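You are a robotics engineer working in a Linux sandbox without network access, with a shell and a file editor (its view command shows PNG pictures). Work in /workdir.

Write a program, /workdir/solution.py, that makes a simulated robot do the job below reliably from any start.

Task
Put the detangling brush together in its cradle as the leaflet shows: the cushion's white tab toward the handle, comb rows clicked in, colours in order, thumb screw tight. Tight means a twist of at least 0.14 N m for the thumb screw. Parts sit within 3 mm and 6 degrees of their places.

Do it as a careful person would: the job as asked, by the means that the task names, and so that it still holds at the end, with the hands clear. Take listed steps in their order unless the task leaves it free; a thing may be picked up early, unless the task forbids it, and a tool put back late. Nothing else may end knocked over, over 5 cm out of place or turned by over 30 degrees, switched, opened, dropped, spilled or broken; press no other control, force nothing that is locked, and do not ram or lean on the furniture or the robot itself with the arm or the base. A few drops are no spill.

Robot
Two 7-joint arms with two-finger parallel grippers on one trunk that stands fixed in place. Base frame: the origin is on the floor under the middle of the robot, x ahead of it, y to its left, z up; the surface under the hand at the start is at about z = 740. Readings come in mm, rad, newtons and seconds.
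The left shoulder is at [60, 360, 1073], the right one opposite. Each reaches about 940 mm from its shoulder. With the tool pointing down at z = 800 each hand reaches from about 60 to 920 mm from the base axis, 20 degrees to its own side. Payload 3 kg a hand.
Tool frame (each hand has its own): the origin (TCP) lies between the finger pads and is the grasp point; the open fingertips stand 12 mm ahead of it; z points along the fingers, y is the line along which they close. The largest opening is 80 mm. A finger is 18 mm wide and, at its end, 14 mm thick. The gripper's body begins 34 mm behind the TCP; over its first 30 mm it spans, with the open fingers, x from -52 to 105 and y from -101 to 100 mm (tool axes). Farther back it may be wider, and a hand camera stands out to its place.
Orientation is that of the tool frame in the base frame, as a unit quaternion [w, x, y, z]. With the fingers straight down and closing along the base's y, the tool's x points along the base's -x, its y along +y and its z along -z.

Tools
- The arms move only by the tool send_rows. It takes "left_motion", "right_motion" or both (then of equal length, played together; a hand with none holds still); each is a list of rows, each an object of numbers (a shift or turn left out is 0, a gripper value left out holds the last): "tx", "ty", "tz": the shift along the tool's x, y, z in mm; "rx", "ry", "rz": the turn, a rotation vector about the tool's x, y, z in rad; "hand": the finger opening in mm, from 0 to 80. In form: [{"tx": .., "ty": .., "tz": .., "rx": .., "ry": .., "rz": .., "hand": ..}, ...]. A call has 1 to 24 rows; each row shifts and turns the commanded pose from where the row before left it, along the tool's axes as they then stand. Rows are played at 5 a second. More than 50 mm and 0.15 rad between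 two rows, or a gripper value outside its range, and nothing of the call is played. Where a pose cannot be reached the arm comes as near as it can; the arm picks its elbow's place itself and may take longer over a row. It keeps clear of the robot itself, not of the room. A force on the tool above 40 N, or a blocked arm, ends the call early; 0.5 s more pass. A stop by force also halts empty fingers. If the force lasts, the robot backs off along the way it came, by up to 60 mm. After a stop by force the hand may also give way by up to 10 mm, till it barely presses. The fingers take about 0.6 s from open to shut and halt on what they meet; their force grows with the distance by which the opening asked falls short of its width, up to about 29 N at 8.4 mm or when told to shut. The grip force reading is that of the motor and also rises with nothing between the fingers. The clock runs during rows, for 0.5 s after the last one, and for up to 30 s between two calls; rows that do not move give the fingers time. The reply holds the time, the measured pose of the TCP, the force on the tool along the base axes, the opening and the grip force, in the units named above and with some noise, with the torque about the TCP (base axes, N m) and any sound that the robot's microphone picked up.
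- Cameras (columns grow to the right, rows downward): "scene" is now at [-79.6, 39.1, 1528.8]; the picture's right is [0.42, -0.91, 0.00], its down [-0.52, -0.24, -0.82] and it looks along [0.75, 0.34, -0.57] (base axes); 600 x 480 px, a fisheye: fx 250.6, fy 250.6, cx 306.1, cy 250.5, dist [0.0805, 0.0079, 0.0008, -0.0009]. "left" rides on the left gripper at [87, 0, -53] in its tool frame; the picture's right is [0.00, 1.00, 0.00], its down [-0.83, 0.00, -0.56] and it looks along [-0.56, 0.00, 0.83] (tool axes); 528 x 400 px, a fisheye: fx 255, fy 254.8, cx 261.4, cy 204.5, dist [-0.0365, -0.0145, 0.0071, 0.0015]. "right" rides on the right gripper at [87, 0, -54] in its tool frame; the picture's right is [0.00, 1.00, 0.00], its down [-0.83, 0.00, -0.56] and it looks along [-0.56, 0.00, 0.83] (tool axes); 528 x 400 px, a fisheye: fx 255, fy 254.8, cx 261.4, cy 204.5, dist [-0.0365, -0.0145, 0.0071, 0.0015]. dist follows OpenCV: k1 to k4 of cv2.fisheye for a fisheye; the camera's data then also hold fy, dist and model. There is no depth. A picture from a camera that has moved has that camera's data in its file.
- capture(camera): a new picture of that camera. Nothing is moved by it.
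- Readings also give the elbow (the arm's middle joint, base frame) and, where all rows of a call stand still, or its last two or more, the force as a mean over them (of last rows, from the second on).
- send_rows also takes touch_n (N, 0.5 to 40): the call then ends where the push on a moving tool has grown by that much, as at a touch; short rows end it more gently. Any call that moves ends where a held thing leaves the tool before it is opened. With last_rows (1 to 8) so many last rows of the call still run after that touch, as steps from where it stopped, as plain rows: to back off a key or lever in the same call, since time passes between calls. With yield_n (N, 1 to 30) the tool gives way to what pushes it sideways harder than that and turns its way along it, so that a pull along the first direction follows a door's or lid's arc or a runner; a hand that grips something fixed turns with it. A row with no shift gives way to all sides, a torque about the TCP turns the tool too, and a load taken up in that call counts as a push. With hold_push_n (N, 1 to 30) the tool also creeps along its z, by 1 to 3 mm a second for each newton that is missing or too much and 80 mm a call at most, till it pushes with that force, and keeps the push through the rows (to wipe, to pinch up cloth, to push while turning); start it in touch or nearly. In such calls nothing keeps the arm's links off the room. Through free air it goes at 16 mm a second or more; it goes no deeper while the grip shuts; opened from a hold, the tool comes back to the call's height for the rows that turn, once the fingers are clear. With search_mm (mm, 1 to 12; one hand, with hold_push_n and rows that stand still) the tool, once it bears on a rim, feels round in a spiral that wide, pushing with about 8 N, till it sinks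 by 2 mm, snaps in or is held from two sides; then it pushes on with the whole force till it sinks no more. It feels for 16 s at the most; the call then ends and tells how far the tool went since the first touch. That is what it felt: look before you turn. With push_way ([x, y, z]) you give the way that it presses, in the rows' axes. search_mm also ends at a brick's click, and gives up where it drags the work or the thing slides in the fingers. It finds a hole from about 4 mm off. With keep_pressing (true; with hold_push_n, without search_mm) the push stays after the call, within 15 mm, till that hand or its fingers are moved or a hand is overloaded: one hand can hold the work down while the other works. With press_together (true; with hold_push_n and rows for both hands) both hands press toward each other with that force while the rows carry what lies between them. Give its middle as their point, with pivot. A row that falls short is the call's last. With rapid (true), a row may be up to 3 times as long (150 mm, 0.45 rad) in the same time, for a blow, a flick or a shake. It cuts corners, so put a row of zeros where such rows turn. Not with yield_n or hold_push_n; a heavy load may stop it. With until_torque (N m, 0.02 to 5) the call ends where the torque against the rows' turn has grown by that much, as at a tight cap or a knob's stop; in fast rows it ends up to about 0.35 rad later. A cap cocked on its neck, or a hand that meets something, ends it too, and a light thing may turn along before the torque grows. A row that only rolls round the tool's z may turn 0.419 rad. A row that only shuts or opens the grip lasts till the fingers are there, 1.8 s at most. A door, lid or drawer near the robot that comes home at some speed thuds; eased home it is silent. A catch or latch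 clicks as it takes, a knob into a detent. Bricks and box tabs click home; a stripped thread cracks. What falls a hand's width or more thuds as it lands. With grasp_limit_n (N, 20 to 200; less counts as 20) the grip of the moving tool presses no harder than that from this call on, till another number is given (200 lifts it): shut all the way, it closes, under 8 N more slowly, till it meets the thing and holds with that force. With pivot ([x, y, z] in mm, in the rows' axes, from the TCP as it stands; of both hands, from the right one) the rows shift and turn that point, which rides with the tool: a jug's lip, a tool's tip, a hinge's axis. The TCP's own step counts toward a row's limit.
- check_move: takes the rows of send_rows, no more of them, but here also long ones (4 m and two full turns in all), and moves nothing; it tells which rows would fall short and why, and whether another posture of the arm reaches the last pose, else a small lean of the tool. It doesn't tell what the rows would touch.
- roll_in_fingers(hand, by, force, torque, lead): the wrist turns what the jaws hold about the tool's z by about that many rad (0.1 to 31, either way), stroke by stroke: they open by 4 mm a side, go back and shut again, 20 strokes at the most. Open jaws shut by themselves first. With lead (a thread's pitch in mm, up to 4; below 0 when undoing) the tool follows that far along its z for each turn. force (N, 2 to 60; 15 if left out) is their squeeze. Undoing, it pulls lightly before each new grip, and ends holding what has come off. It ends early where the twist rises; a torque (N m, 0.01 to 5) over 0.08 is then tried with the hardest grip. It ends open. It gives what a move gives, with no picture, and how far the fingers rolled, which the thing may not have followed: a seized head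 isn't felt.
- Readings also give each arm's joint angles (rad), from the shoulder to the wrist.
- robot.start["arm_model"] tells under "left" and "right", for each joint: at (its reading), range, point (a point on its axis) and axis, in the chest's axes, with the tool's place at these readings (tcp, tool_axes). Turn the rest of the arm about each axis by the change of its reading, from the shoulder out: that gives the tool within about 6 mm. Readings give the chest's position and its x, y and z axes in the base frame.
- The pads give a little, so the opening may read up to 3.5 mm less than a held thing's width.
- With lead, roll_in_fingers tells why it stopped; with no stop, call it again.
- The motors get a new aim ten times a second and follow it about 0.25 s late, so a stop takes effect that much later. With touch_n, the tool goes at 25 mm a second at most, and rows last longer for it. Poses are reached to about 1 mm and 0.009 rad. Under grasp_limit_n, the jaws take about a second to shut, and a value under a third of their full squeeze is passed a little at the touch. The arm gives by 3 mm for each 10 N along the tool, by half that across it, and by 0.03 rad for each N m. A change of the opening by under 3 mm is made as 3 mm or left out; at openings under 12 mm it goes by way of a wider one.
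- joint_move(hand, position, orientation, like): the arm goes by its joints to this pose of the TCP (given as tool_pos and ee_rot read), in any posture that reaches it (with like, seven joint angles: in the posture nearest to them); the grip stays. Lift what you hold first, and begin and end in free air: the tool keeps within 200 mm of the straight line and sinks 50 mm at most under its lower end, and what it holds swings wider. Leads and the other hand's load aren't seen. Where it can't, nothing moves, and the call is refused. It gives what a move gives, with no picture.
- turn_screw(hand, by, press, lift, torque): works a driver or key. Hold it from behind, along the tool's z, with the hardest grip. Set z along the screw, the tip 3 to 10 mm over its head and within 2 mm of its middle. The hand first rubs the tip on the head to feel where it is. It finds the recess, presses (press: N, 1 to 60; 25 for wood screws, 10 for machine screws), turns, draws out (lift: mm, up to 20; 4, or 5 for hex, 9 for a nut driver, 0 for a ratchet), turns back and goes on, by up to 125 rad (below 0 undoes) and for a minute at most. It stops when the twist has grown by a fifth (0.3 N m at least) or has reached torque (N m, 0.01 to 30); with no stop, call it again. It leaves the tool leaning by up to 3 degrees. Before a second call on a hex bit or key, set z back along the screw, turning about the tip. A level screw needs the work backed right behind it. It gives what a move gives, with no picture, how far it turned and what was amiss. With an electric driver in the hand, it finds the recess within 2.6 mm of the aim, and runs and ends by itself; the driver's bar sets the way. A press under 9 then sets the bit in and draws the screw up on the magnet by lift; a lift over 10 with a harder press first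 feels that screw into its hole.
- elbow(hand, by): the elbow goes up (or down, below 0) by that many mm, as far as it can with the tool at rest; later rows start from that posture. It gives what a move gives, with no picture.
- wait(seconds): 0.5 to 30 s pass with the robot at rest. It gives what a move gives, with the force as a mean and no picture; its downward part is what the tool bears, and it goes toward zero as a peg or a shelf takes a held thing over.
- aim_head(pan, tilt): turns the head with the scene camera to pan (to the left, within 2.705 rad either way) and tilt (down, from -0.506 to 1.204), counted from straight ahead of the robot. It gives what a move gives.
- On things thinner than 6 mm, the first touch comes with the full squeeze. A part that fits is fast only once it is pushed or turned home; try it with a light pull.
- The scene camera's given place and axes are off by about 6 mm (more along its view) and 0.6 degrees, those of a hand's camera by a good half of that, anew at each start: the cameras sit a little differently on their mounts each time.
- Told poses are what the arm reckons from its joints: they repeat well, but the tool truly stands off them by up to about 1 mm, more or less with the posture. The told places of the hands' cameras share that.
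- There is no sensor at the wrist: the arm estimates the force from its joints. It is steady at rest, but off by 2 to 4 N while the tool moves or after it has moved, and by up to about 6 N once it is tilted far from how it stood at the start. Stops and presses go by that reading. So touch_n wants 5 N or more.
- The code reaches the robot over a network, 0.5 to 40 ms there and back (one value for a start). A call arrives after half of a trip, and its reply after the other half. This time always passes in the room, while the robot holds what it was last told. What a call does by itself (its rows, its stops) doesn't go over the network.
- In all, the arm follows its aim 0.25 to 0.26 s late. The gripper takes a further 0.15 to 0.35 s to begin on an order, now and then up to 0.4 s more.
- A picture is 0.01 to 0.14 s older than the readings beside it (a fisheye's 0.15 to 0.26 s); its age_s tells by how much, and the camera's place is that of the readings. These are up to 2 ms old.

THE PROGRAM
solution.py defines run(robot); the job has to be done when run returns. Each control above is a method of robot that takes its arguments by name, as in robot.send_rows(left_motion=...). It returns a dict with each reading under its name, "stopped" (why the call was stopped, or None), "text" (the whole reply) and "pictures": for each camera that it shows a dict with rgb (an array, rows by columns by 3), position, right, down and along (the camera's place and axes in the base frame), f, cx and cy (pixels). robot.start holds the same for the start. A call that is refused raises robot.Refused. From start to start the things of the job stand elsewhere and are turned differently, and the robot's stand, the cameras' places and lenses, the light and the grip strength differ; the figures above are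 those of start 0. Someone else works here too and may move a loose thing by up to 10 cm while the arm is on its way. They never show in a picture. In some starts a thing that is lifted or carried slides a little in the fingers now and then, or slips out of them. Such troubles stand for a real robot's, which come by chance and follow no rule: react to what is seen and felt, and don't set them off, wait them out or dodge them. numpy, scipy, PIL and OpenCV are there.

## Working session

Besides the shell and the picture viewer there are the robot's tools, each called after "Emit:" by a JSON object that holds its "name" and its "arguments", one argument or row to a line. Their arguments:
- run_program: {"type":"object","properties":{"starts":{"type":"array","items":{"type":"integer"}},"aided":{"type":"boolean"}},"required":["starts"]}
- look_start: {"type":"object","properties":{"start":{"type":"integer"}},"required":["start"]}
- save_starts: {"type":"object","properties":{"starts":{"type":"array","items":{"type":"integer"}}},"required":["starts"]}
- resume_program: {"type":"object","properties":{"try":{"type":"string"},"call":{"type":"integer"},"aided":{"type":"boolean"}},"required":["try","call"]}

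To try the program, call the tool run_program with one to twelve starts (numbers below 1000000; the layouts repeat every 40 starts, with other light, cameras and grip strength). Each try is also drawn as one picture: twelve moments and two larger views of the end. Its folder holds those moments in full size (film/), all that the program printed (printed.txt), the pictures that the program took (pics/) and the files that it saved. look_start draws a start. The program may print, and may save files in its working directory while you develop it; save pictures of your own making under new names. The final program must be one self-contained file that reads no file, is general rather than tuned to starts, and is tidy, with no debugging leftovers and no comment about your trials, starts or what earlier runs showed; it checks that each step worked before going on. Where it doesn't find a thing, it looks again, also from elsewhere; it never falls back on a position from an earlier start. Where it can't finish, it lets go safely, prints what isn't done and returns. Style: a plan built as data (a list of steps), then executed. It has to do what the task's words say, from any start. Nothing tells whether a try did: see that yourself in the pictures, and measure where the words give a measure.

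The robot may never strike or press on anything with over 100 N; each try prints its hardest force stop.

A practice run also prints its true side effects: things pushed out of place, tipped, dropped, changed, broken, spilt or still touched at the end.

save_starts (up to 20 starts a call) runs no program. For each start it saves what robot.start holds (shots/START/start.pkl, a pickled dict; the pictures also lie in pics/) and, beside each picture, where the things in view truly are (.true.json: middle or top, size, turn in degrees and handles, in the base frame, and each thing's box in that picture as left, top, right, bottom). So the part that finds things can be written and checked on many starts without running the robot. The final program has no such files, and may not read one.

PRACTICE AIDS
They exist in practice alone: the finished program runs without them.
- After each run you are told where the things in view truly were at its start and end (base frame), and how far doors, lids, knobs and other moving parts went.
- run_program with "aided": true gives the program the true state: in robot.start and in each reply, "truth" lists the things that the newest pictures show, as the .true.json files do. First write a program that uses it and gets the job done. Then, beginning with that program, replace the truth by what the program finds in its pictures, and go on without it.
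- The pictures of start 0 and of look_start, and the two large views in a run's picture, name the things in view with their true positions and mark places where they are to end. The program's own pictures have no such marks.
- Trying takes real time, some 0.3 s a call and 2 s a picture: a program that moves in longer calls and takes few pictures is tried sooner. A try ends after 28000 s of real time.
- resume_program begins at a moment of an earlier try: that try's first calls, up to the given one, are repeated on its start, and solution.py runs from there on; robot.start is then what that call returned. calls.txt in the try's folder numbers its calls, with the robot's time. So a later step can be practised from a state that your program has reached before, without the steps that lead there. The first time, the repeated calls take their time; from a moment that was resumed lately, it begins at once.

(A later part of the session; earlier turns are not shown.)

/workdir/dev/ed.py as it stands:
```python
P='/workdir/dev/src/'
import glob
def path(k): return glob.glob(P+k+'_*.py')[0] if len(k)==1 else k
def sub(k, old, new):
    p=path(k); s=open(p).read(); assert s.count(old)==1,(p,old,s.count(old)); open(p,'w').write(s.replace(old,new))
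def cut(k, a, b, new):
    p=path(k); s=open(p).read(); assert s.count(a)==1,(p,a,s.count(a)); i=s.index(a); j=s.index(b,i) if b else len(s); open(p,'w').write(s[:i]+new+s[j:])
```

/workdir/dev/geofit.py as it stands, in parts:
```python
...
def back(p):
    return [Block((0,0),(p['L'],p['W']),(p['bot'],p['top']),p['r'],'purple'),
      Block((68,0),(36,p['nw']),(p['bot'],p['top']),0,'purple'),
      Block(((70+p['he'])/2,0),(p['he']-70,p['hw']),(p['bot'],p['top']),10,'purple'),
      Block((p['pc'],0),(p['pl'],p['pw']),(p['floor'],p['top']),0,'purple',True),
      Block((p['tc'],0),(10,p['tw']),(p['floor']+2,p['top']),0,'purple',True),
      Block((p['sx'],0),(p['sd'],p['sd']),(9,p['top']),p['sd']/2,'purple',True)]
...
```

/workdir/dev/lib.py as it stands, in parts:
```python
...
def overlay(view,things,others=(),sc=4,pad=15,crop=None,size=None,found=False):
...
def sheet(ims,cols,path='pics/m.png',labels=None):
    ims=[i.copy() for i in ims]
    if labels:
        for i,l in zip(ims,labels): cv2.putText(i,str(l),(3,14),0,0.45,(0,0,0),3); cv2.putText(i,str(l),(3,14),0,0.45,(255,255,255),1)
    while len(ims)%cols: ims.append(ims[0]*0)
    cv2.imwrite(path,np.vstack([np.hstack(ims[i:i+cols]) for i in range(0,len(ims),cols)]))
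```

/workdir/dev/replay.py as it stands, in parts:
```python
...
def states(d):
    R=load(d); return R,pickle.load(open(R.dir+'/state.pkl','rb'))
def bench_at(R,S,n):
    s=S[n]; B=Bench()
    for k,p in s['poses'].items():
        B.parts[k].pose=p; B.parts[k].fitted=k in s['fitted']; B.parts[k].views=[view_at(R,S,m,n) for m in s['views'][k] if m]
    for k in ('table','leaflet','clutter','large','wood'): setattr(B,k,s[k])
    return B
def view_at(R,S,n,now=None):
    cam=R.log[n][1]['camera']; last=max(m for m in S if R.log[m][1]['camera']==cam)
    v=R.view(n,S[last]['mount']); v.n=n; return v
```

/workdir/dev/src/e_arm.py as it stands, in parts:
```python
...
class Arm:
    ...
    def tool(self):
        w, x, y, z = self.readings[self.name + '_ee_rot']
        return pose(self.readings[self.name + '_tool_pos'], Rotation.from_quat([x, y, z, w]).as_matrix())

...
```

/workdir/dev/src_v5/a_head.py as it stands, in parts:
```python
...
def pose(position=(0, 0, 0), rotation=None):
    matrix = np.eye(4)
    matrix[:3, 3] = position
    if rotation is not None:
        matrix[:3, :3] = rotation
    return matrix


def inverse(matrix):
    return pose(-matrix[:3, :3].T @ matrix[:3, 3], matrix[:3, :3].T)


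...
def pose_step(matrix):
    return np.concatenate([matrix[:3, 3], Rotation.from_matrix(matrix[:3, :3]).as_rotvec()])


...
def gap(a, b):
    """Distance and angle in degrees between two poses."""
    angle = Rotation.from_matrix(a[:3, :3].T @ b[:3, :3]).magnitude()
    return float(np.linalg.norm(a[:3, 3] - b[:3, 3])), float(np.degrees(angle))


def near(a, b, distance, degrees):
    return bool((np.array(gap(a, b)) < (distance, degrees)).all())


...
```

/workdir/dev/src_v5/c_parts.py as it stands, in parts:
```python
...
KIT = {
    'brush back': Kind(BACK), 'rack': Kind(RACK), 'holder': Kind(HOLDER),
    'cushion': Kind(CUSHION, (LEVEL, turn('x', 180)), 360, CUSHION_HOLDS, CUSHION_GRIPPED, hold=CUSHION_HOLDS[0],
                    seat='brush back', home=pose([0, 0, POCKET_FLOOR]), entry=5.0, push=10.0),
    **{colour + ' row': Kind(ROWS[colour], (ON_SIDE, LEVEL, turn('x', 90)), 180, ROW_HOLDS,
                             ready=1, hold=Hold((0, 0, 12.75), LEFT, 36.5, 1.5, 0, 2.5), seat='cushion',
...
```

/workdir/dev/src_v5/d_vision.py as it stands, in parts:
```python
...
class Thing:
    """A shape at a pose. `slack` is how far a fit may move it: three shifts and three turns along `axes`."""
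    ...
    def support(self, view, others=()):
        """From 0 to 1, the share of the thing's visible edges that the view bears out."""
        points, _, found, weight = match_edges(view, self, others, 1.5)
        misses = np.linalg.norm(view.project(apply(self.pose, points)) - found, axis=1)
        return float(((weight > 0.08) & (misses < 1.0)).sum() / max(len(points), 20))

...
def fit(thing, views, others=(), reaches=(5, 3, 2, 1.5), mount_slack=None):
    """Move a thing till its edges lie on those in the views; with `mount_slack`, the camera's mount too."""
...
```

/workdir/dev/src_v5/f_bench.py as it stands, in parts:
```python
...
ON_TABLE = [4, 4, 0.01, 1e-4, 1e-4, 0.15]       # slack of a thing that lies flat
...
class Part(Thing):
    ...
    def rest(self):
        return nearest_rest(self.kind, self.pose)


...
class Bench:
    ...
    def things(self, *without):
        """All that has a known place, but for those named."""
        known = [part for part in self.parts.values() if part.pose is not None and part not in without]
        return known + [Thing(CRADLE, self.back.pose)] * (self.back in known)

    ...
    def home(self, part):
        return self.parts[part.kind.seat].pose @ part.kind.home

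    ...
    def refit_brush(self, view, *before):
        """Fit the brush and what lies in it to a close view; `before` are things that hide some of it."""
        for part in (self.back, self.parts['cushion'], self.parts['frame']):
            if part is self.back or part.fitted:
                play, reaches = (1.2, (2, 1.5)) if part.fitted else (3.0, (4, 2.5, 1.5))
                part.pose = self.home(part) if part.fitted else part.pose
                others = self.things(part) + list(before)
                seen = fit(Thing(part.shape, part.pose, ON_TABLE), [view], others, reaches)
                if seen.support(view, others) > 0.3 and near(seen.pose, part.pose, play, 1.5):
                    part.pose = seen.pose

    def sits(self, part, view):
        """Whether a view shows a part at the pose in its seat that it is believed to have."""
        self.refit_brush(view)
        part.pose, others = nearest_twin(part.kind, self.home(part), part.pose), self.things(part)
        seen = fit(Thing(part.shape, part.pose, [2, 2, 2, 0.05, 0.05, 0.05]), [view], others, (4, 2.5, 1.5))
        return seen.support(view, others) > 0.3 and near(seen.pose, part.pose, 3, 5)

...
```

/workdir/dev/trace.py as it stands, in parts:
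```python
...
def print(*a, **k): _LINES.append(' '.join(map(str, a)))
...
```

```bash
cd /workdir; grep -n 'thud\|heard: pop\|crack' runs/029*/trace.txt | cut -c1-300; sed -n '/tighten $/,$p' runs/029_start88/trace.txt | cut -c1-200 | head -50; grep -n 'sits.*frame' runs/029_start88/trace.txt | head -3; cat dev/v.py
```

```text
runs/029_start111/trace.txt:64:      #326 send_rows {} [424.4, -114.4, 869.5] F [0.3, 0.4, -0.3] op 0.0 ['heard: thud', 'stopped in row 24 (right hand): the held thing left the tool']
runs/029_start99/trace.txt:92:      #447 send_rows {} [657.6, 115.2, 870.6] F [1.1, -1.6, -1.5] op 0.0 ['heard: thud', 'stopped in row 9 (left hand): the held thing left the tool']
#547 t877 tighten 
   #551 screw_gap -> 5.4 thumb screw [592.1   1.6 774.3] r0/89  err [ 0.1 -2.4  1.3] ttilt 0
      #638 roll_in_fingers {'hand': 'right', 'by': 0.8726646259971648, 'force': 15, 'torque': 0.18, 'lead': 1.0} [592.5, 0.7, 785.6] F [-0.7, 1.3, -0.3] op 33.0 ['fingers rolled: 0.559', 'strokes: 2',
      #640 roll_in_fingers {'hand': 'right', 'by': 0.8726646259971648, 'force': 15, 'torque': 0.22, 'lead': 1.0} [592.1, 1.6, 786.5] F [-2.4, -0.3, -1.9] op 33.0 ['fingers rolled: 0.035', 'strokes: 2'
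   #648 screw_gap -> 0.2 thumb screw [591.4   1.4 769. ] r0/89  err [ 0.4 -2.6  0. ] ttilt 0
   #648 tighten -> tight
   #655 sits -> True red row [591.9  98.1 777. ] r1/1  err [ 0.9 -1.9 -0. ] ttilt 0
   #655 sits -> True orange row [591.9  82.1 777. ] r1/1  err [ 0.9 -1.9 -0. ] ttilt 0
   #655 sits -> True yellow row [591.9  66.1 777. ] r1/1  err [ 0.9 -1.9 -0. ] ttilt 0
   #655 sits -> True green row [591.9  50.1 776.9] r1/1  err [ 0.9 -1.9 -0.1] ttilt 0
   #655 sits -> True blue row [591.9  34.1 776.9] r1/1  err [ 0.9 -1.9 -0.1] ttilt 0
   #655 sits -> False frame [592.   53.5 766.7] r0/1  err [ 2.  -1.5  0.7] ttilt 0
   #658 sits -> False frame [592.   53.5 766.7] r0/1  err [ 2.  -1.5  0.7] ttilt 0
   #661 sits -> False frame [592.   53.5 766.7] r0/1  err [ 2.  -1.5  0.7] ttilt 0
look the brush over: not seen in place: frame
#661 t1296 lay_back op 79.8 held False
   #668 sits -> True red row [591.9  98.1 777. ] r1/1  err [ 0.9 -1.9 -0. ] ttilt 0
   #668 sits -> True orange row [591.9  82.1 777. ] r1/1  err [ 0.9 -1.9 -0. ] ttilt 0
   #668 sits -> True yellow row [591.9  66.1 777. ] r1/1  err [ 0.9 -1.9 -0. ] ttilt 0
   #668 sits -> True green row [591.9  50.1 776.9] r1/1  err [ 0.9 -1.9 -0.1] ttilt 0
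   #668 sits -> True blue row [591.9  34.1 776.9] r1/1  err [ 0.9 -1.9 -0.1] ttilt 0
   #668 sits -> False frame [592.   53.5 766.7] r0/1  err [ 2.  -1.5  0.7] ttilt 0
   #671 sits -> False frame [592.   53.5 766.7] r0/1  err [ 2.  -1.5  0.7] ttilt 0
   #674 sits -> False frame [592.7  53.7 766.7] r0/1  err [ 2.7 -1.3  0.7] ttilt 0
look the brush over: not seen in place: frame
#674 t1317 lay_back op 79.8 held False
   #681 sits -> True red row [591.9  98.1 777. ] r1/1  err [ 0.9 -1.9 -0. ] ttilt 0
   #681 sits -> True orange row [591.9  82.1 777. ] r1/1  err [ 0.9 -1.9 -0. ] ttilt 0
   #681 sits -> False yellow row [591.9  66.1 777. ] r1/1  err [ 0.9 -1.9 -0. ] ttilt 0
   #681 sits -> True green row [591.9  50.1 776.9] r1/1  err [ 0.9 -1.9 -0.1] ttilt 0
   #681 sits -> True blue row [591.9  34.1 776.9] r1/1  err [ 0.9 -1.9 -0.1] ttilt 0
   #681 sits -> False frame [592.   53.5 766.7] r0/1  err [ 2.  -1.5  0.7] ttilt 0
   #684 sits -> True yellow row [591.9  66.1 777. ] r1/1  err [ 0.9 -1.9 -0. ] ttilt 0
   #684 sits -> False frame [592.   53.5 766.7] r0/1  err [ 2.  -1.5  0.7] ttilt 0
   #687 sits -> False frame [592.   53.5 766.7] r0/1  err [ 2.  -1.5  0.7] ttilt 0
look the brush over: not seen in place: frame
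#687 t1339 lay_back op 79.8 held False
   #696 sits -> True red row [591.9  98.1 777. ] r1/1  err [ 0.9 -1.9 -0. ] ttilt 0
   #696 sits -> True orange row [591.9  82.1 777. ] r1/1  err [ 0.9 -1.9 -0. ] ttilt 0
   #696 sits -> False yellow row [591.9  66.1 777. ] r1/1  err [ 0.9 -1.9 -0. ] ttilt 0
   #696 sits -> True green row [591.9  50.1 776.9] r1/1  err [ 0.9 -1.9 -0.1] ttilt 0
   #696 sits -> True blue row [591.9  34.1 776.9] r1/1  err [ 0.9 -1.9 -0.1] ttilt 0
   #696 sits -> False frame [592.   53.5 766.7] r0/1  err [ 2.  -1.5  0.7] ttilt 0
   #699 sits -> True yellow row [591.9  66.1 777. ] r1/1  err [ 0.9 -1.9 -0. ] ttilt 0
   #699 sits -> False frame [592.   53.5 766.7] r0/1  err [ 2.  -1.5  0.7] ttilt 0
   #702 sits -> False frame [592.   53.5 766.7] r0/1  err [ 2.  -1.5  0.7] ttilt 0
look the brush over: not seen in place: frame
#702 t1363 lay_back op 79.8 held False
   #709 sits -> False red row [591.4  96.9 777. ] r1/1  err [ 0.4 -3.1 -0. ] ttilt 0
   #709 sits -> True orange row [591.9  82.1 777. ] r1/1  err [ 0.9 -1.9 -0. ] ttilt 0
95:   #494 sits -> True frame [593.   55.7 766.7] r0/1  err [ 2.  -1.3  0.7] ttilt 0
119:   #655 sits -> False frame [592.   53.5 766.7] r0/1  err [ 2.  -1.5  0.7] ttilt 0
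120:   #658 sits -> False frame [592.   53.5 766.7] r0/1  err [ 2.  -1.5  0.7] ttilt 0
from replay import *
import sys
R,S=states(sys.argv[1])
ims=[R.view(int(n)).lens['rgb'] for n in sys.argv[2:]]
for im,n in zip(ims,sys.argv[2:]): cv2.putText(im,n,(5,20),0,0.7,(255,255,0),2)
while len(ims)%3: ims.append(ims[0]*0)
cv2.imwrite('pics/m.png',np.vstack([np.hstack(ims[i:i+3]) for i in range(0,len(ims),3)])[...,::-1])
```

```bash
cd /workdir; head -20 runs/029_start88/trace.txt | cut -c1-220; sed -n 88,96p runs/029_start88/trace.txt | cut -c1-220; cat dev/replay.py; sed -n 1,60p dev/lib.py; ./py dev/v.py runs/029_start88 655 658 661
```

```text
   #61 calibrate -> 0.82
      #64 send_rows {'touch_n': 6.0} [592.8, 66.3, 769.7] F [-0.2, -0.5, -2.6] op 0.0 ['stopped in row 14 (right hand): TOUCH']
   #65 calibrate -> 0.79
   #65 calibrate -> 0.82
   #65 survey -> table 740.70 back [592.1  66.3 740.7] mounts [array([-1.3, -1.3, -3.7]), array([ 1.5, -0.8,  0.4])]
     cushion [487.1 190.8 746.8] r0/0 ov 0.86 sup 0.96 nv3 err [0.1 0.8 0.8] ttilt 0
     red row [798.  145.9 744.8] r0/0 ov 0.72 sup 0.46 nv3 err [ 1.  -0.1  0.8] ttilt 90
     orange row [542.5 284.4 744.8] r0/0 ov 0.77 sup 0.58 nv3 err [0.5 0.4 0.8] ttilt 90
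     yellow row [ 740.  -160.2  744.8] r0/0 ov 0.94 sup 0.53 nv3 err [ 0.  -2.2  0.8] ttilt 90
     green row [ 557.8 -171.1  744.8] r0/0 ov 0.88 sup 0.61 nv3 err [ 0.8 -3.1  0.8] ttilt 90
     blue row [665.  -89.3 744.8] r0/0 ov 0.71 sup 0.53 nv3 err [ 0.  -2.3  0.8] ttilt 90
     frame [671.8 212.2 744.7] r0/0 ov 0.74 sup 0.80 nv3 err [0.8 1.2 0.7] ttilt 0
     thumb screw [759.1  35.1 751.1] r0/0 ov 0.71 sup 0.57 nv3 err [ 1.1 -0.9  0.1] ttilt 90
   #74 inspect -> cushion [486.5 190.8 746.8] r0/0 ov 0.93 sup 0.78 nv3 err [-0.5  0.8  0.8] ttilt 0
#74 t116 approach fit right w41 m5.0 lean 0 cushion [486.5 190.8 746.8] r0/0 ov 0.93 sup 0.78 nv3 err [-0.5  0.8  0.8] ttilt 0
   #85 pick -> op 38.1
   #89 sight: inhand [-0.23  0.27  0.03] [-0.1  0.1 -0.2] back [0.32 0.55] seat [-0.  0.] home [592.5  67.5 776.1]
   #93 sight: inhand [-0.09  0.07  0.08] [ 0.1 -0.   0.1] back [-0.14  0.35] seat [0. 0.] home [592.4  67.9 776.2]
      #96 send_rows {'hold_push_n': 10.0} [593.0, 68.3, 776.3] F [-1.2, -1.3, 8.2] op 38.1 []
   #101 sits -> True cushion [592.2  64.3 763.8] r0/1  err [ 0.2 -1.7  0.8] ttilt 0
#451 t722 approach shift left w56 m5.0 lean 0 frame [670.4 212.5 744.7] r0/0 ov 0.76 sup 0.79 nv3 err [-0.6  1.5  0.7] ttilt 0
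   #458 pick -> op 54.8
#465 t751 approach fit right w56 m5.0 lean 0 frame [422.1 -63.3 744.7] r0/0  err [0.1 1.7 0.7] ttilt 0
   #476 pick -> op 54.9
   #481 sight: inhand [ 0.23  0.18 -0.02] [-0.2  0.4 -0.1] back [ 0.21 -0.12] seat [ 0. -0.] home [592.8  61.5 776.5]
   #485 sight: inhand [ 0.35 -0.59 -0.38] [-0.1  0.  -0. ] back [0.61 0.56] seat [0. 0.] home [592.8  61.7 776.1]
      #489 send_rows {'hold_push_n': 10.0} [593.5, 62.8, 776.7] F [-4.7, -1.0, 9.7] op 54.9 []
   #494 sits -> True frame [593.   55.7 766.7] r0/1  err [ 2.  -1.3  0.7] ttilt 0
   #502 inspect -> thumb screw [758.6  34.9 751.1] r0/0 ov 0.89 sup 0.71 nv3 err [ 0.6 -1.1  0.1] ttilt 90
"""replay a logged run offline: R=load(dir); views by call number"""
import sys; sys.path.insert(0,'/workdir/dev')
from lib import *
np.set_printoptions(suppress=True,linewidth=200)
def load(d):
    d=d if '/' in d else glob.glob(f'/workdir/runs/{d}')[0]
    L=pickle.load(open(d+'/log.pkl','rb'))
    files=dict(zip([i for i,l in enumerate(L) if l[0]=='capture'],sorted((f for f in glob.glob(d+'/pics/*.png') if '/000_' not in f),key=lambda f:int(os.path.basename(f).split('_')[0]))))
    class Robot:
        replay=1
        class Refused(Exception): pass
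        class Over(BaseException): pass
        def __init__(s): s.n=0; s.log=L; s.dir=d; s.start=s.full(0); s.stop=10**9
        def full(s,n):
            r=dict(L[n][2]); r['pictures']={k:dict(v,rgb=cv2.imread(files[n] if n else f'{d}/pics/000_{k}.png')[...,::-1].copy()) for k,v in r['pictures'].items()}; return r
        def view(s,n,mount=None):
            r=s.full(n); cam=L[n][1]['camera']; r={**next(l[2] for l in L[n::-1] if cam+'_ee_rot' in l[2]),**r}; return View(r['pictures'][cam],tool_of(r,cam),r[cam+'_opening'],np.zeros(6) if mount is None else mount)
        def __getattr__(s,name):
            def call(**a):
                s.n+=1
                if s.n>=min(len(L),s.stop+1) or L[s.n][0]!=name: raise s.Over(f'at {s.n}: {name}')
                return s.full(s.n)
            return call
    return Robot()
def upto(d,n):
    """the Job as it stood when call n had been answered and the next call was asked for"""
    R=load(d); R.stop=n; J=Job(R)
    try:
        for words,action,*a in PLAN:
            for _ in range(ATTEMPTS):
                try: action(J,*a); break
                except Stopped as e: print('  ',R.n,words,e); J.recover()
    except R.Over as e: print('replay ended',e)
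    return J,R
def mounts_of(d):
    """quick: calibrate only"""
    import types
    R=load(d); J=Job(R); J.bench.take_stock=lambda v:None; J.survey(); return J,R
def states(d):
    R=load(d); return R,pickle.load(open(R.dir+'/state.pkl','rb'))
def bench_at(R,S,n):
    s=S[n]; B=Bench()
    for k,p in s['poses'].items():
        B.parts[k].pose=p; B.parts[k].fitted=k in s['fitted']; B.parts[k].views=[view_at(R,S,m,n) for m in s['views'][k] if m]
    for k in ('table','leaflet','clutter','large','wood'): setattr(B,k,s[k])
    return B
def view_at(R,S,n,now=None):
    cam=R.log[n][1]['camera']; last=max(m for m in S if R.log[m][1]['camera']==cam)
    v=R.view(n,S[last]['mount']); v.n=n; return v
"""dev helpers: loads the source parts into one namespace"""
import glob,pickle,json,sys,os
import numpy as np, cv2
ROOT=os.path.dirname(os.path.abspath(__file__))
for f in sorted(glob.glob(ROOT+'/src/*.py')):
    exec(compile(open(f).read(),f,'exec'),globals())
def tool_of(read,h):
    q=read[h+'_ee_rot']; return pose(read[h+'_tool_pos'],Rotation.from_quat([q[1],q[2],q[3],q[0]]).as_matrix())
def view_of(e,mount):
    return View(e['pic'],tool_of(e['read'],e['cam']),e['read'][e['cam']+'_opening'],mount)
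def overlay(view,things,others=(),sc=4,pad=15,crop=None,size=None,found=False):
    pts=[]
    for t in things:
        P,N,F,W=match_edges(view,t,[o for o in (*things,*others) if o is not t],1.5)
        if len(P): pts.append(np.column_stack([view.project(apply(t.pose,P)),F,W]))
    pts=np.vstack(pts) if pts else np.array([[264,200,264,200,0.]])
    if crop is None:
        lo=np.maximum(pts[:,:2].min(0)-pad,0).astype(int); hi=np.minimum(pts[:,:2].max(0)+pad,[527,399]).astype(int)
    else: lo,hi=np.array(crop[:2]),np.array(crop[2:])
    if size: sc=min(size[0]/(hi-lo)[0],size[1]/(hi-lo)[1])
    im=np.clip(view.rgb[lo[1]:hi[1],lo[0]:hi[0],::-1],0,255).astype(np.uint8)
    im=cv2.resize(im,None,fx=sc,fy=sc,interpolation=cv2.INTER_CUBIC)
    for u,v,fu,fv,w in pts:
        ok=w>0.08 and np.hypot(u-fu,v-fv)<1
        cv2.circle(im,(int(((u-lo[0]+.5)*sc-.5)*8),int(((v-lo[1]+.5)*sc-.5)*8)),10,(0,255,0) if ok else (255,255,0) if w<=0.08 else (0,0,255),-1,cv2.LINE_AA,3)
    if size:
        o=np.zeros((size[1],size[0],3),np.uint8); im=im[:size[1],:size[0]]; o[:im.shape[0],:im.shape[1]]=im; im=o
    return im
def sheet(ims,cols,path='pics/m.png',labels=None):
    ims=[i.copy() for i in ims]
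    if labels:
        for i,l in zip(ims,labels): cv2.putText(i,str(l),(3,14),0,0.45,(0,0,0),3); cv2.putText(i,str(l),(3,14),0,0.45,(255,255,255),1)
    while len(ims)%cols: ims.append(ims[0]*0)
    cv2.imwrite(path,np.vstack([np.hstack(ims[i:i+cols]) for i in range(0,len(ims),cols)]))
```

```bash
cd /workdir; cat dev/src/d_vision*
```

```text
# ---------------------------------------------------------------- pictures

WOOD = np.array([188.0, 156.0, 112.0])      # every picture is balanced so that the table has this colour

BAND = 10.0                                 # width of the border round a thing that should not have its tone

# tone: middle and half width of the hue, then the ranges of saturation and value
TONES = {
    'red': (3, 11, (0.42, 1.5), (0.12, 2.0)),
    'orange': (23, 8, (0.64, 1.5), (0.42, 2.0)),
    'yellow': (49, 9, (0.48, 1.5), (0.20, 2.0)),
    'green': (112, 40, (0.22, 1.5), (0.10, 2.0)),
    'blue': (213, 32, (0.22, 1.5), (0.12, 2.0)),
    'pink': (-16, 20, (0.24, 0.66), (0.15, 2.0)),
    'purple': (277, 30, (0.14, 1.5), (0.08, 2.0)),
    'brown': (21, 8, (0.30, 0.80), (0.05, 0.62)),
    'black': (0, 400, (-1.0, 0.32), (-1.0, 0.40)),
    'white': (0, 400, (-1.0, 0.23), (0.45, 2.0)),
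    'steel': (0, 400, (-1.0, 0.38), (0.10, 0.62)),
    'shaded pink': (-10, 22, (0.24, 0.85), (0.03, 2.0)),
    'shaded steel': (0, 400, (-1.0, 0.45), (0.10, 0.62)),
    'wood': (34, 9, (0.20, 0.68), (0.25, 2.0)),
}


def ramp(values, width):
    return np.clip(values / width + 0.5, 0, 1)


def sample(image, pixels):
    """Values of an image at fractional pixels."""
    if not pixels.size:
        return np.zeros(pixels.shape[:-1] + image.shape[2:])
    flat = pixels.reshape(1, -1, 2).astype(np.float32)
    parts = [cv2.remap(image, flat[:, start:start + 30000], None, cv2.INTER_LINEAR, borderMode=cv2.BORDER_REPLICATE)[0]
             for start in range(0, flat.shape[1], 30000)]
    return np.concatenate(parts).reshape(pixels.shape[:-1] + image.shape[2:])


class View:
    """One picture of a hand camera. `mount` is that camera's correction, shared by all its views."""

    def __init__(self, picture, tool, opening, mount):
        self.lens = picture
        self.tool, self.opening, self.mount = tool, opening, mount
        axes = np.column_stack([picture['right'], picture['down'], picture['along']])
        self.told = pose(picture['position'], Rotation.from_matrix(axes).as_matrix())
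        self.clear = self.clear_pixels()
        self.rgb = self.balanced(np.asarray(picture['rgb'], np.float32))
        self.hsv = cv2.cvtColor(cv2.GaussianBlur(self.rgb, (0, 0), 0.6) / 255, cv2.COLOR_RGB2HSV)
        self.smooth = cv2.GaussianBlur(np.sqrt(self.rgb + 6) * 16, (0, 0), 0.6)
        self.maps = {}

    def camera(self, mount=None):
        return self.told @ small_pose(self.mount if mount is None else mount)

    def project(self, points, mount=None):
        local = apply(inverse(self.camera(mount)), points)
        spread = np.maximum(np.hypot(local[..., 0], local[..., 1]), 1e-9)
        angle = np.minimum(np.arctan2(spread, local[..., 2]), 1.5)
        bent = angle * np.polyval([*self.lens['dist'][::-1], 1.0], angle ** 2) / spread
        return np.stack([self.lens['cx'] + self.lens['f'] * bent * local[..., 0],
                         self.lens['cy'] + self.lens['fy'] * bent * local[..., 1]], -1)

    def paint(self, image, corners, value=1):
        """Fill the outlines of convex bodies, each given by its corners in the base frame."""
        for points in corners:
            pixels = np.clip(self.project(points), -2000, 2000)
            cv2.fillConvexPoly(image, cv2.convexHull(np.round(pixels * 16).astype(np.int32)), value, shift=4)
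        return image

    def clear_pixels(self):
        """1 where the picture shows the room and not the lens's rim, the gripper or its fingers."""
        rows, columns = self.lens['rgb'].shape[:2]
        v, u = np.mgrid[:rows, :columns]
        u, v = (u - self.lens['cx']) / self.lens['f'], (v - self.lens['cy']) / self.lens['f']
        clear = ((np.hypot(u, v) < 0.99) & (v < 0.66 - 0.28 * u ** 2)).astype(np.uint8)
        pieces = [shell(np.subtract(low, 0.6), np.add(high, 0.6), 50) + LEFT * self.opening / 2 for low, high in FINGER]
        return self.paint(clear, [apply(self.tool, piece * (1, side, 1)) for piece in pieces for side in (-1, 1)], 0)

    def balanced(self, rgb):
        h, s, v = cv2.split(cv2.cvtColor(rgb / 255, cv2.COLOR_RGB2HSV))
        wood = (self.clear > 0) & (np.abs(h - 36) < 11) & (np.abs(s - 0.42) < 0.2) & (v > 0.25)
        return rgb * (WOOD / np.median(rgb[wood], axis=0)).astype(np.float32) if wood.sum() > 2000 else rgb

    def likeness(self, tone):
        """From 0 to 1, how much each pixel has this tone."""
        if tone not in self.maps:
            hue, width, (pale, vivid), (dark, bright) = TONES[tone]
            h, s, v = cv2.split(self.hsv)
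            if pale > 0.4:      # glare pales a vivid colour, but brightens it as well
                s = s * np.clip(2.2 * v - 0.5, 1.0, max(1.2, pale / 0.43))
            self.maps[tone] = (ramp(width - np.abs(wrap(h - hue)), 6) * ramp(s - pale, 0.12) * ramp(vivid - s, 0.12)
                               * ramp(v - dark, 0.12) * ramp(bright - v, 0.12)).astype(np.float32)
        return self.maps[tone]

    def shows(self, pixels):
        inside = ((pixels > 1) & (pixels < np.array(self.clear.shape[::-1]) - 2)).all(-1)
        return inside & (sample(self.clear, pixels) > 0)


class Thing:
    """A shape at a pose. `slack` is how far a fit may move it: three shifts and three turns along `axes`."""

    def __init__(self, shape, where, slack=None, axes=LEVEL):
        self.shape, self.pose, self.axes = shape, where, axes
        self.slack = None if slack is None else np.array(slack, float)

    @property
    def middle(self):
        return apply(self.pose, self.shape.box.mean(0))

    def corners(self):
        return [apply(self.pose, points) for points in self.shape.corners]

    def skin(self, every=1):
        return apply(self.pose, self.shape.skin[0][::every])

    def distance(self, points):
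        return self.shape.distance(apply(inverse(self.pose), points))

    def hides(self, points, eye):
        local = inverse(self.pose)
        starts = apply(local, points)
        return self.shape.blocks_rays(starts, unit(apply(local, eye) - starts), near=1.0)

    def overlap(self, view):
        """From 0 to 1, how well the outline covers a patch of the thing's tone; None if it is out of view."""
        pixels = view.project(apply(self.pose, self.shape.body))
        if view.shows(pixels).mean() < 0.6:
            return None
        scale = view.lens['f'] / np.linalg.norm(view.camera()[:3, 3] - self.middle)
        inside, band = stamp(pixels[:, ::-1], view.clear.shape, self.shape.spacing / 2 * scale, BAND * scale)
        band *= 1 - cv2.dilate(inside, np.ones((3, 3), np.uint8), iterations=round(1.5 * scale))
        like = view.likeness(self.shape.tone) * view.clear
        return float((like * inside).sum() / ((inside * view.clear).sum() + 1.5 * (like * band).sum()))

    def support(self, view, others=()):
        """From 0 to 1, the share of the thing's visible edges that the view bears out."""
        points, _, found, weight = match_edges(view, self, others, 1.5)
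        misses = np.linalg.norm(view.project(apply(self.pose, points)) - found, axis=1)
        return float(((weight > 0.08) & (misses < 1.0)).sum() / max(len(points), 20))

    def marks(self, view):
        """From 0 to 1, how well the view shows the thing's pieces of another tone where they should be."""
        points, tones = self.shape.skin
        marked = tones != self.shape.tone
        if not marked.any():
            return 0.0
        points = apply(self.pose, points[marked])
        pixels = view.project(points[~self.hides(points, view.camera()[:3, 3])])
        return float((sample(view.likeness(tones[marked][0]), pixels) * view.shows(pixels)).sum() / (len(pixels) + 20))


def stamp(spots, size, spacing, width):
    """Masks of the area that these spots dot and of a band round it."""
    spots = np.round(spots).astype(int)
    spots = spots[((spots >= 0) & (spots < size)).all(1)]
    inside = np.zeros(size, np.uint8)
    inside[spots[:, 0], spots[:, 1]] = 1
    close, wide = (np.ones((2 * round(reach) + 1,) * 2, np.uint8) for reach in (spacing / 2 + 0.2, width))
    inside = cv2.morphologyEx(inside, cv2.MORPH_CLOSE, close)
    return inside.astype(np.float32), (cv2.dilate(inside, wide) - inside).astype(np.float32)


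def sightings(view, shape, rest, centre, spans, grain, turns):
    """Slide and turn a shape's outline over the surface at `centre`: (overlap, pose), the best first."""
    points = apply(resting(shape, rest, np.zeros(3)), shape.body)
    level = points[:, 2].mean()
    cells = lattice(*[np.arange(-span, span, grain) for span in spans], level)
    pixels = view.project(centre + cells)
    like = sample(view.likeness(shape.tone), pixels) * view.shows(pixels)
    if like.sum() * grain ** 2 < 80:
        return []
    sight = view.camera()[:3, 3] - centre
    parallax = (level - points[:, 2:]) * sight[:2] / sight[2]
    size = int((np.linalg.norm(points[:, :2], axis=1).max() + np.abs(parallax).max() + BAND) / grain) + 1
    found = []
    for yaw in range(0, 360, turns):
        spots = (points[:, :2] @ turn('z', yaw)[:2, :2].T + parallax) / grain + size
        inside, band = stamp(spots, (2 * size + 1,) * 2, shape.spacing / 2 / grain, BAND / grain)
        covered, spilt = (cv2.filter2D(like, -1, mask, borderType=cv2.BORDER_CONSTANT) for mask in (inside, band))
        overlap = covered / (inside.sum() + spilt)
        for _ in range(8):
            best = np.unravel_index(overlap.argmax(), overlap.shape)
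            if overlap[best] < 0.15:
                break
            place = centre + cells[best] * (1, 1, 0)
            found.append((float(overlap[best]), resting(shape, turn('z', yaw) @ rest, place)))
            cv2.circle(overlap, tuple(map(int, best[::-1])), size, 0, -1)
    return ranked(found)


def tumbled(views, shape, place):
    """Poses in any turn, over a place, at which a shape's outline covers its tone in all views: (overlap, pose)."""
    size = np.linalg.norm(np.ptp(shape.box, axis=0))
    across = np.arange(-size / 2 - 50, size / 2 + 50, 3)
    cells = place + np.stack([lattice(across, across, z) for z in range(0, 100, 3)])
    likes = [view.likeness(shape.tone) * view.clear for view in views]
    filled = np.all([sample(like, view.project(cells)) > 0.5 for view, like in zip(views, likes)], 0)
    labels, count = ndimage.label(filled)
    if not count:
        return []
    weights = np.exp(-((cells - place)[..., :2] ** 2).sum(-1) / 60 ** 2)
    centre = cells[labels == 1 + np.bincount(labels.ravel(), weights.ravel())[1:].argmax()].mean(0)
    grain = np.sqrt(len(shape.body)) * shape.spacing / 52
    side = int(1.6 * size / grain)
    crops = []
    for view, like in zip(views, likes):
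        cell = grain * view.lens['f'] / np.linalg.norm(view.camera()[:3, 3] - centre)
        corner = view.project(centre) - cell * side / 2
        pixels = corner + cell * (np.moveaxis(np.indices((side, side)), 0, -1) + 0.5)
        widened = cv2.dilate(like, np.ones((2 * int(cell / 3) + 1,) * 2, np.uint8))
        crops.append((view, corner, cell, sample(widened, pixels), view.shows(pixels)))
    random, middle = np.random.default_rng(0), shape.body.mean(0)
    points = random.permutation(shape.body)[:600] - middle

    def overlaps(steps):
        placed, total = points @ Rotation.from_rotvec(-steps[:, 3:]).as_matrix() + steps[:, None, :3], 0.0
        for view, corner, cell, patch, seen in crops:
            masks = np.zeros((len(steps), side, side), bool)
            spots = np.clip((view.project(placed) - corner) / cell, 0, side - 1).astype(int)
            masks[(np.arange(len(steps)), *spots.T)] = True
            total += (masks * patch).sum((1, 2)) / np.maximum(masks * seen, patch).sum((1, 2)).clip(1) / len(views)
        return total

    steps = np.column_stack([random.normal(centre, size / 30, (1500, 3)), Rotation.random(1500, random).as_rotvec()])
    steps = steps[np.argsort(-overlaps(steps))[:80]]
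    best = overlaps(steps)
    for stride in np.geomspace(1, 0.12, 110):
        tried = steps + stride * random.normal(0, [size / 20] * 3 + [0.14] * 3, steps.shape)
        result = overlaps(tried)
        steps[result > best], best = tried[result > best], np.maximum(result, best)
    return [(overlap, small_pose(step) @ pose(-middle)) for overlap, step in zip(best, steps)]


def ranked(entries):
    return sorted(entries, key=lambda entry: -entry[0])


def distinct(entries, differ, count):
    """The best few entries that differ from all better ones."""
    taken = []
    for entry in ranked(entries):
        if len(taken) < count and all(differ(entry, other) for other in taken):
            taken.append(entry)
    return taken


def match_edges(view, thing, others, reach):
    """Look across each visible edge of a thing for the step in the picture.

    Returns the edge points (own frame), their normals and found places in the picture, and a weight each.
    """
    eye = view.camera()[:3, 3]
    points, tangents, across, owner, rim = thing.shape.visible_edges(apply(inverse(thing.pose), eye))
    world = apply(thing.pose, points)
    pixels = view.project(world)
    along = unit(view.project(apply(thing.pose, points + 0.2 * tangents)) - pixels)
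    normals = along[:, ::-1] * (1, -1)
    outward = view.project(apply(thing.pose, points + 0.2 * across)) - pixels
    normals *= np.where((normals * outward).sum(1) < 0, -1, 1)[:, None]
    keep = view.shows(pixels + 2 * normals) & view.shows(pixels - 2 * normals)
    for other in others:
        keep[keep] = ~other.hides(world[keep], eye)
    points, pixels, along, normals, owner, rim = (c[keep] for c in (points, pixels, along, normals, owner, rim))
    if not len(points):
        return points, normals, pixels, np.zeros(0)

    offsets = np.arange(-reach - 2.5, reach + 2.6, 0.5)
    grid = (pixels[:, None, None] + offsets[None, :, None, None] * normals[:, None, None]
            + np.array([-1.0, 0, 1])[None, None, :, None] * along[:, None, None])
    profile = sample(view.smooth, grid).mean(2)
    step = np.linalg.norm(profile[:, 2:] - profile[:, :-2], axis=2)
    tones = np.array([block.tone for block in thing.shape.blocks])[owner]
    like = np.zeros(profile.shape[:2])
    for tone in set(tones):
        like[tones == tone] = sample(view.likeness(tone), grid[tones == tone]).mean(2)
    before, middle, after = step[:, 2:-4], step[:, 3:-3], step[:, 4:-2]
    inner, outer = like[:, :-8], like[:, 8:]
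    fits = np.where(rim[:, None], np.clip(inner - outer, 0, 1) + 0.05 * inner, 0.5 * np.maximum(inner, outer) + 0.05)
    places = offsets[4:-4]
    score = ((middle >= before) & (middle > after)) * middle / (middle + 12) * fits
    best = (score * np.exp(-0.5 * (places / reach) ** 2)).argmax(1)
    pick = np.arange(len(best)), best
    bend = np.minimum(before[pick] - 2 * middle[pick] + after[pick], -1e-6)
    found = places[best] + 0.25 * np.clip((before[pick] - after[pick]) / bend, -1, 1)
    return points, normals, pixels + found[:, None] * normals, score[pick]


def fit(thing, views, others=(), reaches=(5, 3, 2, 1.5), mount_slack=None):
    """Move a thing till its edges lie on those in the views; with `mount_slack`, the camera's mount too."""
    start, mount = thing.pose, views[0].mount
    slack = np.concatenate([thing.slack, mount_slack or []])
    state = np.concatenate([np.zeros(6), mount if mount_slack else []])
    probes = np.diag([0.01] * 3 + [1e-4] * 3)

    def misses(view, points, normals, found, step=0.0, shift=0.0):
        placed = apply(nudged(start, state[:6] + step, thing.axes), points)
        return ((view.project(placed, view.mount + shift) - found) * normals).sum(1)

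    for reach in reaches:
        matches = [(view, *match_edges(view, thing, others, reach)) for view in views]
        for _ in range(3):
            matrix, vector = np.diag(slack ** -2.0), -state / slack ** 2
            for *match, weight in matches:
                miss = misses(*match)
                slopes = [(misses(*match, step=probe) - miss) / probe.sum() for probe in probes]
                if mount_slack:
                    slopes += [(misses(*match, shift=probe) - miss) / probe.sum() for probe in probes]
                trusted = np.array(slopes) * weight / (1 + (miss / (0.4 * reach)) ** 2) ** 2
                matrix += trusted @ np.transpose(slopes)
                vector -= trusted @ miss
            state += np.linalg.solve(matrix, vector)
            if mount_slack:
                mount[:] = state[6:]
        thing.pose = nudged(start, state[:6], thing.axes)
    return thing
```

```bash
cd /workdir; cat > /tmp/t88.py <<'E'
from replay import *
R,S=states('runs/029_start88')
ims=[]
for n in (655,658,661):
    B=bench_at(R,S,n); v=view_at(R,S,n); p=B.parts['frame']
    B.refit_brush(v); p.pose=B.home(p); others=B.things(p)
    seen=fit(Thing(p.shape,p.pose,[2,2,2,.05,.05,.05]),[v],others,(4,2.5,1.5))
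    print(n,seen.support(v,others),gap(seen.pose,p.pose),pose_step(inverse(p.pose)@seen.pose).round(3),B.back.pose[:3,3],B.back.rest.degrees, B.back.support(v,B.things(B.back)))
    ims.append(overlay(v,[seen],others,size=(520,520)))
sheet(ims,3)
E
./py /tmp/t88.py
```

```text
655 0.7716262975778547 (3.6825065702274773, 1.6861693848226254) [-3.021 -2.021 -0.589 -0.022 -0.008 -0.017] [592.2655998   66.10445485 740.70284521] 0.551729572509419 0.0845771144278607
658 0.7568493150684932 (3.4147847468790005, 0.9890152258302412) [-2.761 -2.003 -0.164 -0.001  0.007 -0.016] [592.2655998   66.10445485 740.70284521] 0.551729572509419 0.12121212121212122
661 0.680921052631579 (3.4965061957421883, 1.5836892030298053) [-3.055 -1.544 -0.712 -0.02   0.017 -0.008] [592.2655998   66.10445485 740.70284521] 0.551729572509419 0.09859154929577464
```

```bash
cd /workdir; cat > /tmp/t89.py <<'E'
from replay import *
import sys
for d in sorted(glob.glob(sys.argv[1])):
    R,S=states(d); out=[]; tot=0
    for n in sorted(S):
        if S[n]['caller'] not in ('check','sight_seat','insert','<lambda>','look_near'): continue
        if S[n]['caller']=='look_near' and 'thumb screw' not in S[n]['fitted']: continue
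        B=bench_at(R,S,n); v=view_at(R,S,n); p=B.back; others=B.things(p)
        if S[n]['held']:
            nm,g,_=S[n]['held']; others=others+[Thing(KIT[nm].shape,v.tool@inverse(g))]
        tot+=1
        a=fit(Thing(p.shape,p.pose,ON_TABLE),[v],others,(4,2.5,1.5)); sa=a.support(v,others)
        b=fit(Thing(p.shape,p.pose,ON_TABLE),[v],others,(10,6,4,2.5,1.5)); sb=b.support(v,others)
        if not(sa>0.3 and near(a.pose,p.pose,3,1.5)) or gap(a.pose,b.pose)[0]>0.5:
            out.append(f"{n} {S[n]['caller'][:5]} a {sa:.2f} {(a.pose-p.pose)[:2,3].round(1)} b {sb:.2f} {(b.pose-p.pose)[:2,3].round(1)}")
    print(d,tot,len(out),'tilt %.2f'%B.back.rest.degrees); print('   '+'\n   '.join(out[:6]))
E
./py /tmp/t89.py 'runs/029_start*'
```

```text
runs/029_start111 27 2 tilt 0.48
   479 sight a 0.52 [-0.2  0.1] b 0.57 [-2.2 -1.8]
   538 sight a 0.69 [-0.   0.2] b 0.60 [ 0.  -1.5]
runs/029_start122 26 1 tilt 0.32
   541 sight a 0.69 [ 0.4 -0.5] b 0.64 [ 0.4 -1.5]
runs/029_start88 48 26 tilt 0.55
   485 sight a 0.63 [0.6 0.5] b 0.61 [1. 1.]
   539 sight a 0.64 [-0.6 -0.1] b 0.67 [-0.5 -0.8]
   655 look_ a 0.69 [-1.6  4.1] b 0.69 [-1.6  4.1]
   658 look_ a 0.66 [-1.1  3.2] b 0.66 [-1.   3.2]
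   661 look_ a 0.70 [-1.3  4.1] b 0.71 [-1.3  4.1]
   668 look_ a 0.70 [-1.4  4.3] b 0.70 [-1.4  4.3]
runs/029_start90 25 3 tilt 0.19
   498 inser a 0.55 [0.2 0.9] b 0.61 [0.7 2.6]
   533 sight a 0.61 [-1.1  0.8] b 0.65 [-1.3  1.5]
   537 sight a 0.67 [ 0.2 -0.1] b 0.64 [ 0.2 -0.6]
runs/029_start91 25 0 tilt 0.13
   
runs/029_start92 26 1 tilt 0.14
   578 inser a 0.52 [0.5 1.2] b 0.58 [0.7 1.8]
runs/029_start93 25 1 tilt 0.05
   543 sight a 0.57 [-0.8  0.4] b 0.53 [-0.2 -0.4]
runs/029_start94 25 2 tilt 0.10
   450 sight a 0.55 [0.1 0.3] b 0.55 [ 0.9 -2.1]
   458 inser a 0.81 [0.  0.1] b 0.86 [ 0.5 -1.8]
runs/029_start95 25 0 tilt 0.27
   
runs/029_start96 27 1 tilt 0.14
   608 sight a 0.73 [-0.3  0.7] b 0.77 [-0.3  1.2]
runs/029_start97 25 1 tilt 0.34
   567 inser a 0.70 [-0.7  0.1] b 0.71 [-0.8 -2.3]
runs/029_start99 25 1 tilt 0.21
   586 sight a 0.70 [ 0.1 -0.7] b 0.64 [ 0.2 -1.6]
```

```bash
cd /workdir; cat > /tmp/e3.py <<'E'
from ed import *
sub('f', "else (3.0, (4, 2.5, 1.5))", "else (6.0, (4, 2.5, 1.5))")
E
./py /tmp/e3.py; cat > /tmp/t90.py <<'E'
from replay import *
import sys
for d in sorted(glob.glob(sys.argv[1])):
    R,S=states(d)
    ns=[n for n in sorted(S) if S[n]['caller']=='look_near' and 'thumb screw' in S[n]['fitted']][:3]
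    for n in ns:
        B=bench_at(R,S,n); v=view_at(R,S,n)
        print(d,n,[B.sits(p,v) for p in B.parts.values() if p.kind.seat=='cushion'])
E
./py /tmp/t90.py 'runs/029_start*'
```

```text
runs/029_start111 687 [True, True, True, True, True, True]
runs/029_start122 655 [True, True, True, True, True, True]
runs/029_start88 655 [True, True, True, True, True, True]
runs/029_start88 658 [True, True, True, True, True, True]
runs/029_start88 661 [True, True, True, True, True, True]
runs/029_start90 651 [True, True, True, True, True, True]
runs/029_start91 634 [True, True, True, True, True, True]
runs/029_start92 744 [True, True, True, True, True, True]
runs/029_start93 655 [True, True, True, True, True, True]
runs/029_start94 615 [True, True, True, True, True, True]
runs/029_start95 626 [True, True, True, True, True, True]
runs/029_start96 722 [True, True, True, True, True, True]
runs/029_start97 677 [True, True, True, True, True, True]
runs/029_start99 700 [True, True, True, True, True, True]
```

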